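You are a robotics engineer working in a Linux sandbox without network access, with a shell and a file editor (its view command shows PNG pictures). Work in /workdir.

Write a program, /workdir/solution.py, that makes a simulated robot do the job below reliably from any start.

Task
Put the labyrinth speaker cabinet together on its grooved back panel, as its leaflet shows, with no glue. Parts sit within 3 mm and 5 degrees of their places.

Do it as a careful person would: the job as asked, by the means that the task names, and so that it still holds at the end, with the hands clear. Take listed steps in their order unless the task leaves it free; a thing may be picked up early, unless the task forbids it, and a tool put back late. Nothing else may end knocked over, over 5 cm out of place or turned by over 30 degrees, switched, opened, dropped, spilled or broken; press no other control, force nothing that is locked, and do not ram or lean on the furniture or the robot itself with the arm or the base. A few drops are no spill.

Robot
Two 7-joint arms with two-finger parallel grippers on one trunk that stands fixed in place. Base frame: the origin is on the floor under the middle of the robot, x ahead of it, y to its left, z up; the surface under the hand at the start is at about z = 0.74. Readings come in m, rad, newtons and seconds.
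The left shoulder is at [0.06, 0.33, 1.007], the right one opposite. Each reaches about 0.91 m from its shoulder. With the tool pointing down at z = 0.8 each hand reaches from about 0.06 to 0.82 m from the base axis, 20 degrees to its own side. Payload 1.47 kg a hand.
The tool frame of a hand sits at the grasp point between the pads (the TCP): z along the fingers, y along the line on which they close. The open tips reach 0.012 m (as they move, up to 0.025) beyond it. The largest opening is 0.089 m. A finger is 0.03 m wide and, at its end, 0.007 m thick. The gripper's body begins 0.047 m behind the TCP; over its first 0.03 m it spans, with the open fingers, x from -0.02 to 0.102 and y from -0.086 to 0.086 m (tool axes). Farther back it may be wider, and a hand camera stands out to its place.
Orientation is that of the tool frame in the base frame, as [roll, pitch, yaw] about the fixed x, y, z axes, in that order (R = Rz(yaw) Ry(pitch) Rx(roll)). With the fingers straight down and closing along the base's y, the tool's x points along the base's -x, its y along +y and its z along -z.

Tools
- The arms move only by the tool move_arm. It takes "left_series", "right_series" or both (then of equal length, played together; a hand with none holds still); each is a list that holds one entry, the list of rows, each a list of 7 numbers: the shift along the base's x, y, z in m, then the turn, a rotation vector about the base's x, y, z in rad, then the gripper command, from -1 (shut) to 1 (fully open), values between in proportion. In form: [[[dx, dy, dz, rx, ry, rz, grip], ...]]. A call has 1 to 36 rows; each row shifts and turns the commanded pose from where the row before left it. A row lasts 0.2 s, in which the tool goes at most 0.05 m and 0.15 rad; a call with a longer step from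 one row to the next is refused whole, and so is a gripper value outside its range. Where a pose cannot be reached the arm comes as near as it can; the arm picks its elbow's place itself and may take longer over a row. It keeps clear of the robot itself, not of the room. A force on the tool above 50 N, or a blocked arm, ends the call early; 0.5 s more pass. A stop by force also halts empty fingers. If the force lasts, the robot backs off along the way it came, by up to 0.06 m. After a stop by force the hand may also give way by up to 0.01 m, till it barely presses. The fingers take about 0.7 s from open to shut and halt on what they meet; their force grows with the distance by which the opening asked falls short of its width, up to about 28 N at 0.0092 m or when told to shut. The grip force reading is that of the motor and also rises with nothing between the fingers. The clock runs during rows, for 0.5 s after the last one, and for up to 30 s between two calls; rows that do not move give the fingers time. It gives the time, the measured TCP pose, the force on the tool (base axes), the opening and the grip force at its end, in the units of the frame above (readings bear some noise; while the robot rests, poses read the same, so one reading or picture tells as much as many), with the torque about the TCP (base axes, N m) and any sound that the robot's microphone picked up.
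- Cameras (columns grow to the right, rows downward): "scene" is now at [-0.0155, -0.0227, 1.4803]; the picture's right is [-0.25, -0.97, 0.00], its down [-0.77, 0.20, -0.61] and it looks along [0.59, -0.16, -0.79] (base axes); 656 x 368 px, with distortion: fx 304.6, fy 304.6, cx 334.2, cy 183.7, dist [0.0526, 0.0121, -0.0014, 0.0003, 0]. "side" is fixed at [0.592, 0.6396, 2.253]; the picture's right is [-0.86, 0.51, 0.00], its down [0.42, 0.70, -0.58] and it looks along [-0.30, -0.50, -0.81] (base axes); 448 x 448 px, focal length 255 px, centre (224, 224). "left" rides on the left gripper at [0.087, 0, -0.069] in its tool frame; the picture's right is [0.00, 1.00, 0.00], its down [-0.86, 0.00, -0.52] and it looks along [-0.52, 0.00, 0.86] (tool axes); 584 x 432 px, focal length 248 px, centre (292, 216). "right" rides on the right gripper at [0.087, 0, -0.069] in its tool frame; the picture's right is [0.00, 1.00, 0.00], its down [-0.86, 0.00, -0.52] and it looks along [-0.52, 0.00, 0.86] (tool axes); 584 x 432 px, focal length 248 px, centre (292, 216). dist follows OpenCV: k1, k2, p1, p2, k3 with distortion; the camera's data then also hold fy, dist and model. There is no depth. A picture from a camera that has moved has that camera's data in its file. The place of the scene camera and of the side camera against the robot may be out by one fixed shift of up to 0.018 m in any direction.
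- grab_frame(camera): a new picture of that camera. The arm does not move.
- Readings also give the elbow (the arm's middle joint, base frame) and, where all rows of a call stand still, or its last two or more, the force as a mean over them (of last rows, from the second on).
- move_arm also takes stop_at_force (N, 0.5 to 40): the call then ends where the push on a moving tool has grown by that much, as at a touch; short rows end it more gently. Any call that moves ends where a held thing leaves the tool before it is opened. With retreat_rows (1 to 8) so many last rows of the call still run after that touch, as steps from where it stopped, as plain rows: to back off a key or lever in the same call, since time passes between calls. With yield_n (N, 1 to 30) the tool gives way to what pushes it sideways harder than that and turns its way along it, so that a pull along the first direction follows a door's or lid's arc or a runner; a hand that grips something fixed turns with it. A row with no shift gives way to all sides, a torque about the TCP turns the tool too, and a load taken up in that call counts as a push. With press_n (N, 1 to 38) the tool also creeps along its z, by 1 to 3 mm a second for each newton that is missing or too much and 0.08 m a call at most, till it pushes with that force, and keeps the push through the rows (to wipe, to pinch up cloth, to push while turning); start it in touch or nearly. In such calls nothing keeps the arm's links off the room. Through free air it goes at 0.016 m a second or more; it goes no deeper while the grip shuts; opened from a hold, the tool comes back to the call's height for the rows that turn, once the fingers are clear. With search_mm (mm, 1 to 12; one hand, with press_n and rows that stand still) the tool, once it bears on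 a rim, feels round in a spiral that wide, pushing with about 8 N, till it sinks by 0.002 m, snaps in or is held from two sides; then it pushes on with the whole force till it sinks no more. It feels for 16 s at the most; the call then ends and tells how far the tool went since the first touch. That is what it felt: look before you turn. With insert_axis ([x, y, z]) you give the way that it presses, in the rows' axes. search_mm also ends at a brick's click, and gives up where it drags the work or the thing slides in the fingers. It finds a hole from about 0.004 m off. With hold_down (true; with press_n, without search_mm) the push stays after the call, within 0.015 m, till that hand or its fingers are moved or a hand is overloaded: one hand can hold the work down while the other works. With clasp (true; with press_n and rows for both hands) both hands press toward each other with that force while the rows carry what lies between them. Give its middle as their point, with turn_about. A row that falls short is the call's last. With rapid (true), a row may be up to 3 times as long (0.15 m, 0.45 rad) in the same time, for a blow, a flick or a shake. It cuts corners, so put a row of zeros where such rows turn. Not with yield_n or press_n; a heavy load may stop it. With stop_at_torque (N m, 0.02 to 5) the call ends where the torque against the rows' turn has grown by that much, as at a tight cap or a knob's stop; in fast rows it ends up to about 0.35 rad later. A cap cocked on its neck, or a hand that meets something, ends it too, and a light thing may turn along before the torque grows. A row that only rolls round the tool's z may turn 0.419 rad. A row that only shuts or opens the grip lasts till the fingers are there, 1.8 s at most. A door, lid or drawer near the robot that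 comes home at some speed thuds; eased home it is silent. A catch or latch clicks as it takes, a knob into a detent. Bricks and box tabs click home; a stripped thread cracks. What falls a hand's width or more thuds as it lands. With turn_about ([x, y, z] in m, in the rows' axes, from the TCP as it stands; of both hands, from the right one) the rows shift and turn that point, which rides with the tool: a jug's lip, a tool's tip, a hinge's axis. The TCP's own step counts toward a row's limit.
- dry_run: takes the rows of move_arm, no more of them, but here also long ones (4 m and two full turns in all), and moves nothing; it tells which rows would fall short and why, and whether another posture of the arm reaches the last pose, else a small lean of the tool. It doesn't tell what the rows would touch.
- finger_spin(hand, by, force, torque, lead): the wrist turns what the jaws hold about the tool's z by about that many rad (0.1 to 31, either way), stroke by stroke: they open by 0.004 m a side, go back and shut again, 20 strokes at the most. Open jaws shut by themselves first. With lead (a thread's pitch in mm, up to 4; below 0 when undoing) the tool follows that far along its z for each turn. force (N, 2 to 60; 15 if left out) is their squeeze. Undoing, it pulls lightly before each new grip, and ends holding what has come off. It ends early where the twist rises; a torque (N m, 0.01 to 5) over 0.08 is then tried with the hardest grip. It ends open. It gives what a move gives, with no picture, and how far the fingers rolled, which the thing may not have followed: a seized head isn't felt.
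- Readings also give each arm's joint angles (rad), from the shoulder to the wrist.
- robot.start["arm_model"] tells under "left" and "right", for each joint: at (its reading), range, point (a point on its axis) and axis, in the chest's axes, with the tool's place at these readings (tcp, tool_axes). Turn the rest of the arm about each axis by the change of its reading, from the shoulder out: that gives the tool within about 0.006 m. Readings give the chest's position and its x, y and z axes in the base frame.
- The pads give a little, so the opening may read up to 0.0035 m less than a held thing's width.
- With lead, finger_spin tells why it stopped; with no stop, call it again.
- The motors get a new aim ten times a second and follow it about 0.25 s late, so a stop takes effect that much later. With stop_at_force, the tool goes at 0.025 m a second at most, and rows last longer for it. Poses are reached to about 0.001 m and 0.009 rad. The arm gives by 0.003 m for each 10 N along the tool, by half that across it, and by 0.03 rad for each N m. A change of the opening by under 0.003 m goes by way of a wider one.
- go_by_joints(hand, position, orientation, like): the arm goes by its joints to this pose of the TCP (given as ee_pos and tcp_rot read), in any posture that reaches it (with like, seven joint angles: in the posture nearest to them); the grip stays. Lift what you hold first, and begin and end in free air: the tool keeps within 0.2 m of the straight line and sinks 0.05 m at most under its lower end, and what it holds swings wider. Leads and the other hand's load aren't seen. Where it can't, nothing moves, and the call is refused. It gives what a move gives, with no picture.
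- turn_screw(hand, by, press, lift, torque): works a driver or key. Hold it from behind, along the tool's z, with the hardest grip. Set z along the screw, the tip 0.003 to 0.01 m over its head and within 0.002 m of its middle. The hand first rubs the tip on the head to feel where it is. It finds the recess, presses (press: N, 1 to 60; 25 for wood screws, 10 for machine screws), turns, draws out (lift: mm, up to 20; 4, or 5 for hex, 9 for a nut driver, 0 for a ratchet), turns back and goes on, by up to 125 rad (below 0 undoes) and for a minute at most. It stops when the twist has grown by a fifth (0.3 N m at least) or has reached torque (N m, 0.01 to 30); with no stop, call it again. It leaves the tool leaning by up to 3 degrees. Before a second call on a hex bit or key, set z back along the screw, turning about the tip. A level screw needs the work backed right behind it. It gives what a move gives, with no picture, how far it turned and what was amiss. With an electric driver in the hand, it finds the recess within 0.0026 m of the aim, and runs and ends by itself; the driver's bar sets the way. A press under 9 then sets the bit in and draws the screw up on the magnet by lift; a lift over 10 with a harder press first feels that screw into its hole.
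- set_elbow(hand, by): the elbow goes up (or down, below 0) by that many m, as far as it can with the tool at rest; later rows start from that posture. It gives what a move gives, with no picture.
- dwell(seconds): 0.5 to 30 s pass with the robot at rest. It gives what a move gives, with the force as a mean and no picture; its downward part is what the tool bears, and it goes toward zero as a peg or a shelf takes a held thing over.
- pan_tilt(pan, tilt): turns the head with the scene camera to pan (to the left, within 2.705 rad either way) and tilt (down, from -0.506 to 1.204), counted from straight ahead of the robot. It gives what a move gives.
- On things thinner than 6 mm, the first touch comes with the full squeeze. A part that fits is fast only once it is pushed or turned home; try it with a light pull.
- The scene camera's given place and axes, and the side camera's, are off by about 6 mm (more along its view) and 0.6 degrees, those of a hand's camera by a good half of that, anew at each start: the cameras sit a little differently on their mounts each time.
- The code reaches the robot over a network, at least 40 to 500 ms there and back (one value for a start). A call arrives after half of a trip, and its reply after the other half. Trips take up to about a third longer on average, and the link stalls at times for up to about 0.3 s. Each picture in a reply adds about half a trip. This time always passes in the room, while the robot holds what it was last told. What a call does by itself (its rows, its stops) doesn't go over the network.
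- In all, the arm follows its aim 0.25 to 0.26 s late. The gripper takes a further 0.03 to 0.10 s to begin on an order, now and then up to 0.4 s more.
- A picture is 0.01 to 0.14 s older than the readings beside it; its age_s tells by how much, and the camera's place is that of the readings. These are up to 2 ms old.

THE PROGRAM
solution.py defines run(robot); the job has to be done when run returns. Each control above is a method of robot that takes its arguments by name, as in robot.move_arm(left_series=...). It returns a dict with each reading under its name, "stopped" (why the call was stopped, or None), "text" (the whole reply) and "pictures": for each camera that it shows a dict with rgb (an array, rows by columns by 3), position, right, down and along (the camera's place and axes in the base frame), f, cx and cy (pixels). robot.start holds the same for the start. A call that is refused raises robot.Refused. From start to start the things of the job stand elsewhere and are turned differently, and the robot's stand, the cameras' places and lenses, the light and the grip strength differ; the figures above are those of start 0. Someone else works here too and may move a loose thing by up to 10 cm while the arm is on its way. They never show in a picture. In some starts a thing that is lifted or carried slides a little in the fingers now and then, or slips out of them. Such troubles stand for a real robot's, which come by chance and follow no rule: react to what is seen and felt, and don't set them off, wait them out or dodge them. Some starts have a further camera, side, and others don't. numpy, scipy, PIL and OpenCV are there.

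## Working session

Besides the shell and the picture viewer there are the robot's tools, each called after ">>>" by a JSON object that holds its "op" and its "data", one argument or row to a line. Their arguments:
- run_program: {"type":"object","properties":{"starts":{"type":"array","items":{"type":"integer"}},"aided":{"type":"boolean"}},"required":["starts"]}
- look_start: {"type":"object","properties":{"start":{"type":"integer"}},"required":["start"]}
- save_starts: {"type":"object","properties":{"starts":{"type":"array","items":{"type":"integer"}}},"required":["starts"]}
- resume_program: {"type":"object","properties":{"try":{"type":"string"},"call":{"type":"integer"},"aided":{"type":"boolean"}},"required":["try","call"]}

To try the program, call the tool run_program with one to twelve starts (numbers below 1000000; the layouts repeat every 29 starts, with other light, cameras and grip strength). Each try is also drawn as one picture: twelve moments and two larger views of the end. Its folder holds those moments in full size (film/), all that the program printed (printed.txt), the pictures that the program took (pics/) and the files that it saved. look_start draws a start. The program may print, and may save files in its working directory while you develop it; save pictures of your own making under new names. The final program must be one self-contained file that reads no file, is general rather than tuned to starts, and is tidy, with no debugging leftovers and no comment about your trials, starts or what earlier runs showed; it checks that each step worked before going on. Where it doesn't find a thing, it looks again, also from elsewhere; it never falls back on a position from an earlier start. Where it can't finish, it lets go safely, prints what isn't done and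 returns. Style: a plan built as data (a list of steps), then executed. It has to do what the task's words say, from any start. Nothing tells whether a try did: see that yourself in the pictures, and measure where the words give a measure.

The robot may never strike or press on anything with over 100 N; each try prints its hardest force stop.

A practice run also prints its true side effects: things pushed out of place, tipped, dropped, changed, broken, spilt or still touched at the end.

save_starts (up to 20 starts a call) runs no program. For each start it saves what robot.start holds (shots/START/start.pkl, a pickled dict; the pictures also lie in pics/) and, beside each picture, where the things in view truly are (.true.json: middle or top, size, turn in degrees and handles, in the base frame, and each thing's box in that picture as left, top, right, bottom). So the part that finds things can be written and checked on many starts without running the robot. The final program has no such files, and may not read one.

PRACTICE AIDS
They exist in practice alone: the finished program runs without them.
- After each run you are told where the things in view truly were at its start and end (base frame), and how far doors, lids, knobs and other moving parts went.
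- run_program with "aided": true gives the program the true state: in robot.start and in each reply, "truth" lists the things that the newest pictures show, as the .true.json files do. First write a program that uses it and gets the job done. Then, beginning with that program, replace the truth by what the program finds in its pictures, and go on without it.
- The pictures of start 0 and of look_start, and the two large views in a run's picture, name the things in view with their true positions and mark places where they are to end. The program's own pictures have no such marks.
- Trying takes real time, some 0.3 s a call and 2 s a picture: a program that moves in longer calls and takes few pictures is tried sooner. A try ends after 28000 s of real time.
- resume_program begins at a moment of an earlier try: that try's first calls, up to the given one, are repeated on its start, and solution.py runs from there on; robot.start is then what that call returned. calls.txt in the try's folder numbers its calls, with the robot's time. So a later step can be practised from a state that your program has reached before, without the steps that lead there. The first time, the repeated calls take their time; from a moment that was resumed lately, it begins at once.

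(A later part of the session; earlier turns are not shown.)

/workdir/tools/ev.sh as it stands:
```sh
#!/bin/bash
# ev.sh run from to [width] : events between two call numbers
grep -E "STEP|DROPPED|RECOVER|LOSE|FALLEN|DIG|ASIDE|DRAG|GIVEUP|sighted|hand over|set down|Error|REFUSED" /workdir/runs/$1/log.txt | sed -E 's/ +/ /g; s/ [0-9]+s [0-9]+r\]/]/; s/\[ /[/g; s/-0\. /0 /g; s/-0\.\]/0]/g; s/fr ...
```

View /workdir/view/m0.png

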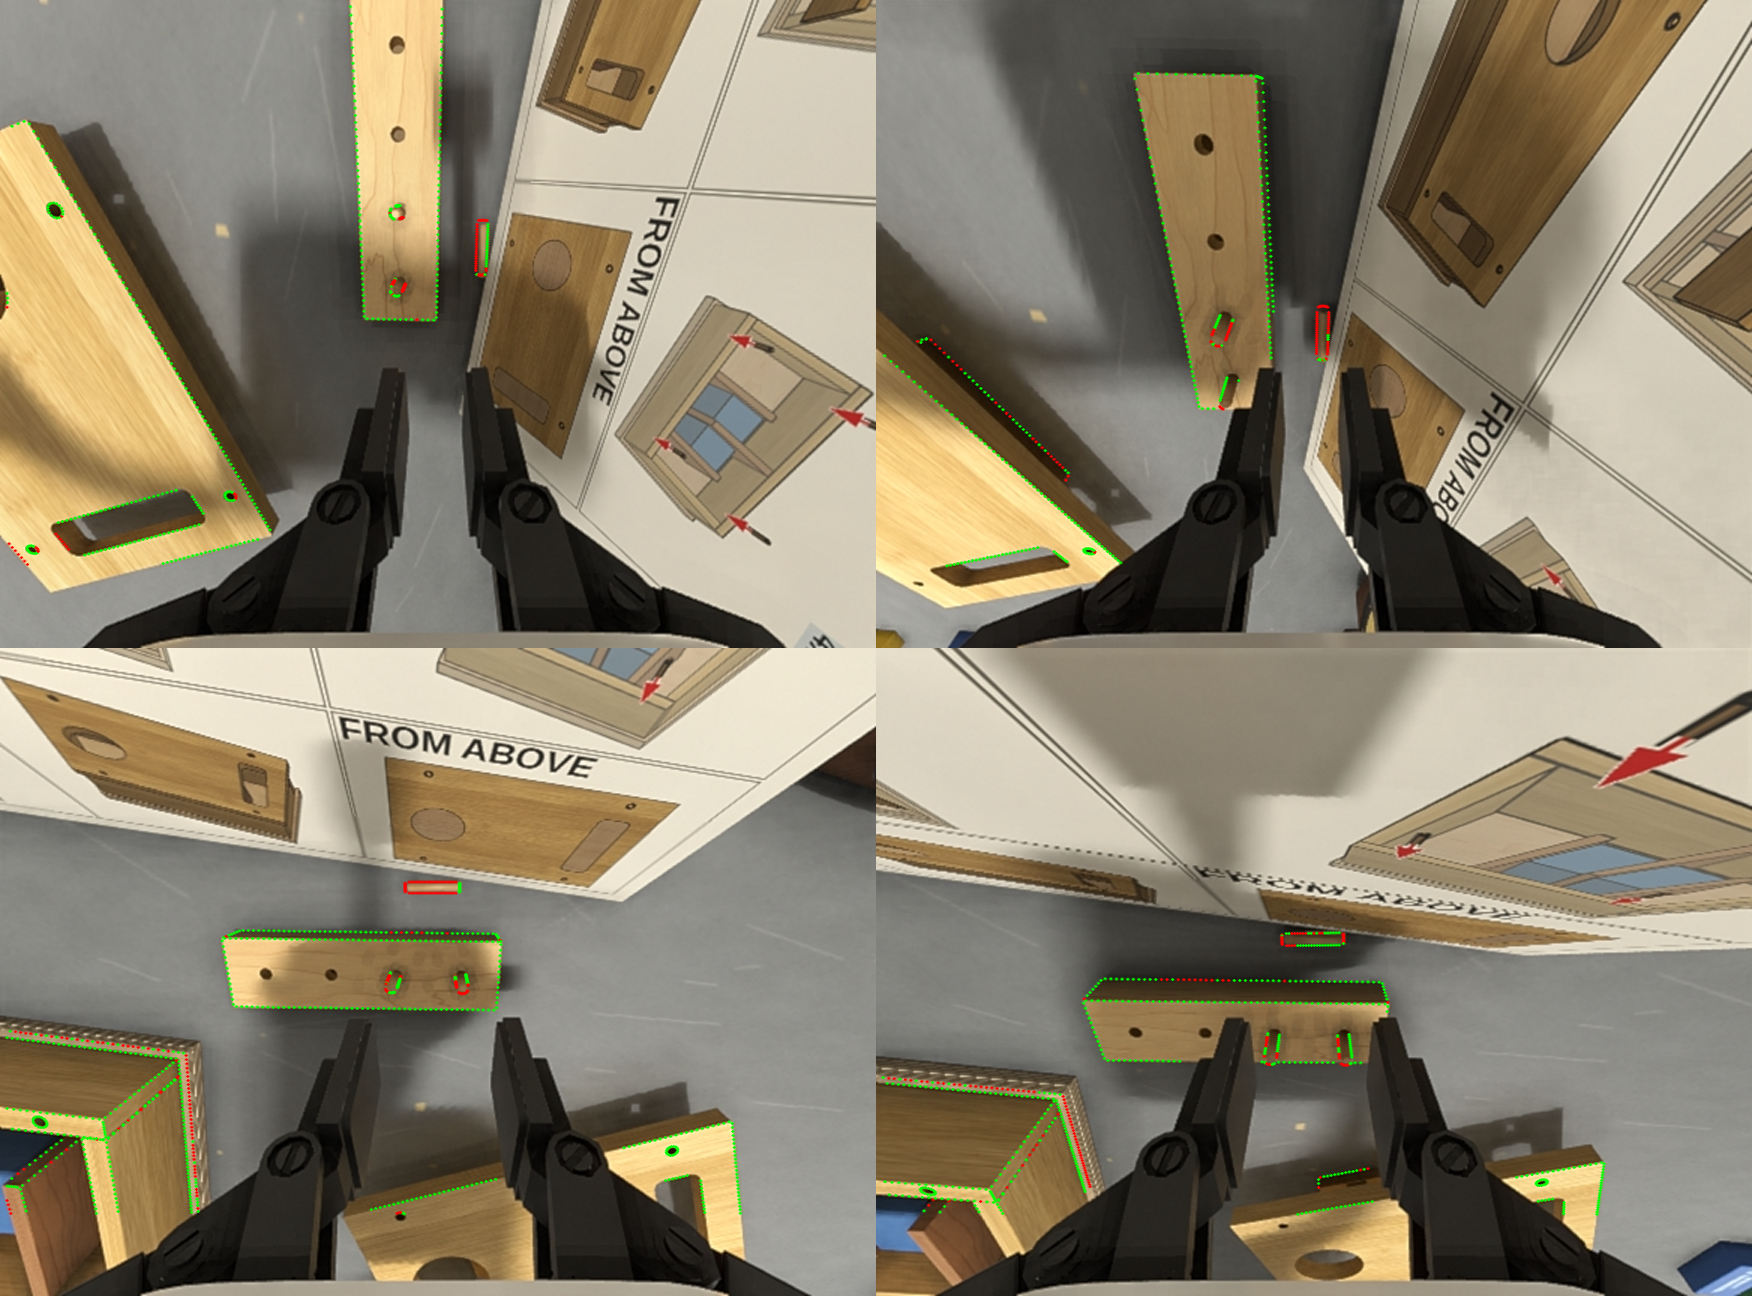

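```bash
cd /workdir; tools/ev.sh 041_start204 330 99999 150 | grep -v -E "LOSE dowel|sighted" | head -120
```

```text
[353] STEP second short wall
[364] DROPPED short wall [596.1 163. 862.6] [-0.5 -2.5 -117.9] in panel [-272.2 -92.5 115.1]
[364] Astray the short wall has left the fingers
[373] FALLEN short wall v[71, 72, 73] -> [585.6 196.3 761.2] [-84.7 -11.3 66.5] 4s ('free', 0.98) TRUE [586. 196. 762.] yaw -114.0 tilt 85
[381] move hand over [448.8 125.3 904.7] [-45. -0.2 179.8] value 14.9
[417] STEP first long wall
[434] DROPPED long wall [419.1 -45.9 805.9] [-12.1 0.8 47. ] in panel [1.6 -81.1 58.4]
[441] Trouble the long wall does not sit in its place
[453] LOSE long wall [426.1 -51.9 778.8] [-8.1 -0.2 47. ]
[462] FALLEN long wall v[88, 89, 90] -> [422.1 -48.4 785. ] [0 0 46.9] 4s ('flat', 0.98) TRUE [422. -48. 785.] yaw -133.0 tilt 0
[497] STEP second long wall
[505] move set down [480. 120. 770.] [0. 0. 0.] value 7.4
[612] STEP third dowel
[631] DROPPED dowel [473.4 -206.5 826.4] [0 -16.2 -132.5] in panel [83. 68.1 78.9]
[638] Astray the dowel is not in its hole
[674] FALLEN dowel v[112, 113, 114] -> None 30s None TRUE [480. -200. 812.] yaw -41.0 tilt 90
[712] FALLEN dowel v[124, 125, 126] -> None 28s None TRUE [371. -115. 808.] yaw -3.0 tilt 0
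[766] FALLEN dowel v[136, 137, 138, 139, 140, 141] -> None 47s None TRUE [762. -230. 764.] yaw -97.0 tilt 0
[799] FALLEN dowel v[151, 152, 153, 154, 155, 156] -> [353.3 -122.9 758. ] [46.3 -90. 0. ] 23s ('flat', 0.28) TRUE [371. -115. 808.] yaw -3.0 tilt 0
[799] Blocked the dowel is hemmed in
[799] DIG [('long wall', [429.0, -53.0, 779.0])]
[799] ASIDE long wall
[817] ASIDE dowel
[832] Trouble the dowel does not come between the fingers
[855] FALLEN dowel v[164, 165, 166] -> [354.6 -142.9 758. ] [137.5 -90. 0. ] 9s ('flat', 0.14) TRUE [481. -200. 812.] yaw -41.0 tilt 90
[855] STEP first long wall
[855] ASIDE dowel
[869] Trouble the dowel does not come between the fingers
[900] FALLEN dowel v[172, 173, 174] -> None 18s None TRUE [395. 120. 799.] yaw 119.0 tilt 0
[928] FALLEN dowel v[181, 182, 183] -> None 19s None TRUE [481. -200. 812.] yaw -41.0 tilt 90
[981] FALLEN dowel v[190, 191, 192, 193, 194, 195] -> None 43s None TRUE [565. 119. 799.] yaw 134.0 tilt 0
[1035] FALLEN dowel v[205, 206, 207, 208, 209, 210] -> None 49s None TRUE [762. -230. 764.] yaw -97.0 tilt 0
[1085] FALLEN dowel v[220, 221, 222, 223, 224, 225] -> None 41s None TRUE [762. -230. 764.] yaw -97.0 tilt 0
[1124] FALLEN dowel v[235, 236, 237] -> None 33s None TRUE [565. 119. 799.] yaw 134.0 tilt 0
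[1145] FALLEN dowel v[247, 248, 249] -> None 12s None TRUE [481. -200. 812.] yaw -41.0 tilt 90
[1145] ASIDE baffle
[1180] FALLEN dowel v[255, 256, 257] -> None 10s None TRUE [481. -200. 812.] yaw -41.0 tilt 90
[1180] Trouble the dowel is nowhere to be seen
[1227] FALLEN dowel v[261, 262, 263] -> [352.3 -140.7 759.5] [152.4 51.6 85.5] 56s ('free', 0.61) TRUE [481. -200. 812.] yaw -41.0 tilt 90
[1227] ASIDE dowel
[1227] Blocked the dowel is hemmed in
[1227] DIG [('short wall', [406.0, -180.0, 779.0])]
[1227] ASIDE short wall
[1243] ASIDE dowel
[1246] Astray the dowel is not where it was
[1264] FALLEN dowel v[279, 280, 281] -> None 12s None TRUE [481. -200. 812.] yaw -41.0 tilt 90
[1274] FALLEN dowel v[285, 286, 287] -> None 2s None TRUE [481. -200. 812.] yaw -41.0 tilt 90
[1329] FALLEN dowel v[288, 289, 290, 291, 292, 293] -> None 53s None TRUE [395. 120. 799.] yaw 119.0 tilt 0
[1384] FALLEN dowel v[303, 304, 305, 306, 307, 308] -> None 47s None TRUE [395. 120. 799.] yaw 119.0 tilt 0
[1437] FALLEN dowel v[318, 319, 320, 321, 322, 323] -> None 45s None TRUE [395. 120. 799.] yaw 119.0 tilt 0
[1466] FALLEN dowel v[333, 334, 335] -> [614.1 -64.6 770. ] [0. 0. -9.9] 17s ('flat', 0.15) TRUE [565. 119. 799.] yaw 134.0 tilt 0
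[1466] STEP second short wall
[1466] ASIDE dowel
[1466] Blocked the dowel is hemmed in
[1466] DIG [('long wall', [531.0, -146.0, 779.0]), ('short wall', [554.0, -20.0, 779.0])]
[1466] ASIDE long wall
[1482] ASIDE short wall
[1501] ASIDE dowel
[1507] Astray the dowel is not where it was
[1525] FALLEN dowel v[347, 348, 349] -> None 9s None TRUE [762. -230. 764.] yaw -97.0 tilt 0
[1534] FALLEN dowel v[353, 354, 355] -> None 1s None TRUE [597. -215. 803.] yaw -58.0 tilt 90
[1588] FALLEN dowel v[356, 357, 358, 359, 360, 361] -> None 38s None TRUE [395. 120. 799.] yaw 119.0 tilt 0
[1638] FALLEN dowel v[371, 372, 373, 374, 375, 376] -> None 36s None TRUE [762. -230. 764.] yaw -97.0 tilt 0
[1687] FALLEN dowel v[386, 387, 388, 389, 390, 391] -> None 37s None TRUE [762. -230. 764.] yaw -97.0 tilt 0
[1705] FALLEN dowel v[401, 402, 403] -> None 9s None TRUE [597. -215. 803.] yaw -58.0 tilt 90
[1733] FALLEN dowel v[407, 408, 409] -> None 18s None TRUE [597. -215. 803.] yaw -58.0 tilt 90
[1733] ASIDE baffle
[1791] FALLEN dowel v[418, 419, 420] -> None 27s None 
[1791] Trouble the dowel is nowhere to be seen
[1865] FALLEN dowel v[430, 431, 432] -> None 81s None TRUE [597. -215. 803.] yaw -58.0 tilt 90
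[1911] FALLEN dowel v[451, 452, 453] -> None 49s None TRUE [597. -215. 803.] yaw -58.0 tilt 90
[1973] FALLEN dowel v[466, 467, 468, 469, 470, 471] -> [422.9 0.6 787. ] [7.9 9.1 -62.1] 133s ('free', 0.29) TRUE [395. 120. 799.] yaw 119.0 tilt 0
[2028] STEP first long wall
[2061] Trouble the long wall does not sit in its place
[2155] STEP first dowel
[2155] Blocked the dowel is hemmed in
[2155] DRAG dowel left [487.6 9.9 838.7] [180. 0. -45.] [-27.9 41.5 0. ]
[2161] Astray the dowel is not under the fingertips
[2183] FALLEN dowel v[513, 514, 515] -> None 14s None TRUE [487. 10. 808.] yaw -15.0 tilt 0
[2204] FALLEN dowel v[519, 520, 521] -> [489.1 26.4 770. ] [0. 0. -4.9] 11s ('flat', 0.19) TRUE [487. 10. 808.] yaw -15.0 tilt 0
[2204] ASIDE dowel
[2204] Blocked the dowel is hemmed in
[2204] DIG [('long wall', [429.0, -52.0, 779.0])]
[2204] ASIDE long wall
[2220] ASIDE dowel
[2223] Astray the dowel is not where it was
[2267] FALLEN dowel v[528, 529, 530] -> None 35s None TRUE [534. 150. 799.] yaw 135.0 tilt 0
[2276] FALLEN dowel v[540, 541, 542] -> None 1s None TRUE [534. 150. 799.] yaw 135.0 tilt 0
[2306] FALLEN dowel v[543, 544, 545, 546, 547, 548] -> [720.5 -208.2 743. ] [165.9 -90. 0. ] 18s ('flat', 0.77) TRUE [723. -208. 743.] yaw -104.0 tilt
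[2306] STEP first long wall
[2320] Trouble the long wall is upside down
[2331] move hand over [480. 149.7 869.2] [-180. -45.3 -90. ] value 30.4
[2349] move hand over [465.8 146. 869.5] [0 45. 118.6] value 14.5
[2370] Trouble the long wall is upside down
[2383] move hand over [480. 149.8 868.3] [-180. -45.9 -90. ] value 30.4
[2399] move hand over [465.5 146.5 869.5] [0. 44.9 118.6] value 14.5
[2443] STEP first dowel
[2447] Astray the dowel is not where it was
[2466] FALLEN dowel v[574, 575, 576] -> [539.4 53.4 743. ] [93.1 -90. 0. ] 9s ('flat', 0.71) TRUE [539. 53. 743.] yaw 3.0 tilt 90
[2483] Trouble the dowel does not come between the fingers
[2503] FALLEN dowel v[584, 585, 586] -> [539.5 53. 743. ] [93.4 -90. 0. ] 10s ('flat', 1.05) TRUE [539. 53. 743.] yaw 3.0 tilt 90
[2519] Trouble the dowel does not come between the fingers
[2539] FALLEN dowel v[594, 595, 596] -> [539.6 53.1 743. ] [93.5 -90. 0. ] 10s ('flat', 1.05) TRUE [539. 53. 743.] yaw 3.0 tilt 90
[2557] Trouble the dowel does not come between the fingers
[2579] FALLEN dowel v[604, 605, 606] -> [540.9 52.5 743. ] [93.1 -90. 0. ] 9s ('flat', 1.05) TRUE [541. 53. 743.] yaw 3.0 tilt 90
[2590] move hand over [387.7 55.7 909.4] [45. 0. -28.6] value 15.3
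[2629] STEP third dowel
[2644] move hand over [390. 64.8 909. ] [45.1 0. 180. ] value 16.0
[2687] STEP fourth dowel
[2701] DROPPED dowel [761.6 -230.6 857.2] [-0.1 0. -37.4] in panel [-95.5 295.9 109.7]
[2701] Astray the dowel has left the fingers
[2710] FALLEN dowel v[623, 624, 625] -> [54. 0. 14.] [0. 0. 0.] 0s ('flat', -0.28) TRUE [794. -224. 743.] yaw -28.0 tilt 90
[2721] Trouble the dowel does not come between the fingers
[2741] FALLEN dowel v[627, 628, 629] -> [795.6 -222.1 743. ] [64. -90. 0.] 11s ('flat', 0.9) TRUE [794. -224. 743.] yaw -28.0 tilt 90
[2741] Blocked the dowel is hemmed in
[2741] Astray the dowel lies where the fingers cannot get at it
[2759] FALLEN dowel v[633, 634, 635] -> [795.6 -222.8 743. ] [63.4 -90. 0. ] 11s ('flat', 0.92) TRUE [794. -224. 743.] yaw -28.0 tilt 90
[2759] Blocked the dowel is hemmed in
[2759] Astray the dowel lies where the fingers cannot get at it
[2779] FALLEN dowel v[639, 640, 641] -> [794.1 -223.1 743. ] [63.2 -90. 0. ] 11s ('flat', 0.89) TRUE [794. -224. 743.] yaw -28.0 tilt 90
```

```bash
cd /workdir && ls && wc -l src/* && cat build.sh && ls exp | head -50
```

```text
__pycache__
build.sh
exp
pics
runs
shots
solution.py
src
start0
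tools
view
   107 src/a_base.py
   218 src/b_shapes.py
   183 src/c_vision.py
   232 src/d_search.py
   178 src/e_arm.py
   376 src/f_plan.py
   576 src/g_bench.py
   391 src/h_steps.py
  2261 total
#!/bin/bash
cd /workdir; cat src/[a-w]_*.py "$@" > solution.py; python3 -m py_compile solution.py && wc -l solution.py
aud.py
cap.py
cl.py
clean_0540.py
col.py
common.py
dbg.py
dcrop.py
dl.py
dl2.py
dl3.py
dl4.py
dl5.py
dl6.py
dow.py
dr.py
drop.json
drop.py
e1.py
e2.py
e3.py
e4.py
e5.py
fall.py
fall2.py
fing.py
fing2.py
fl.py
h1.py
h2.py
h3.py
hd.py
inhand.py
inset.py
kit.py
leaf.py
overlap.py
p1.py
p2.py
pk.py
q1.py
q2.py
resume.old
s1.py
src_0400
src_0500
stop.py
t1.py
t2.py
t3.py
```

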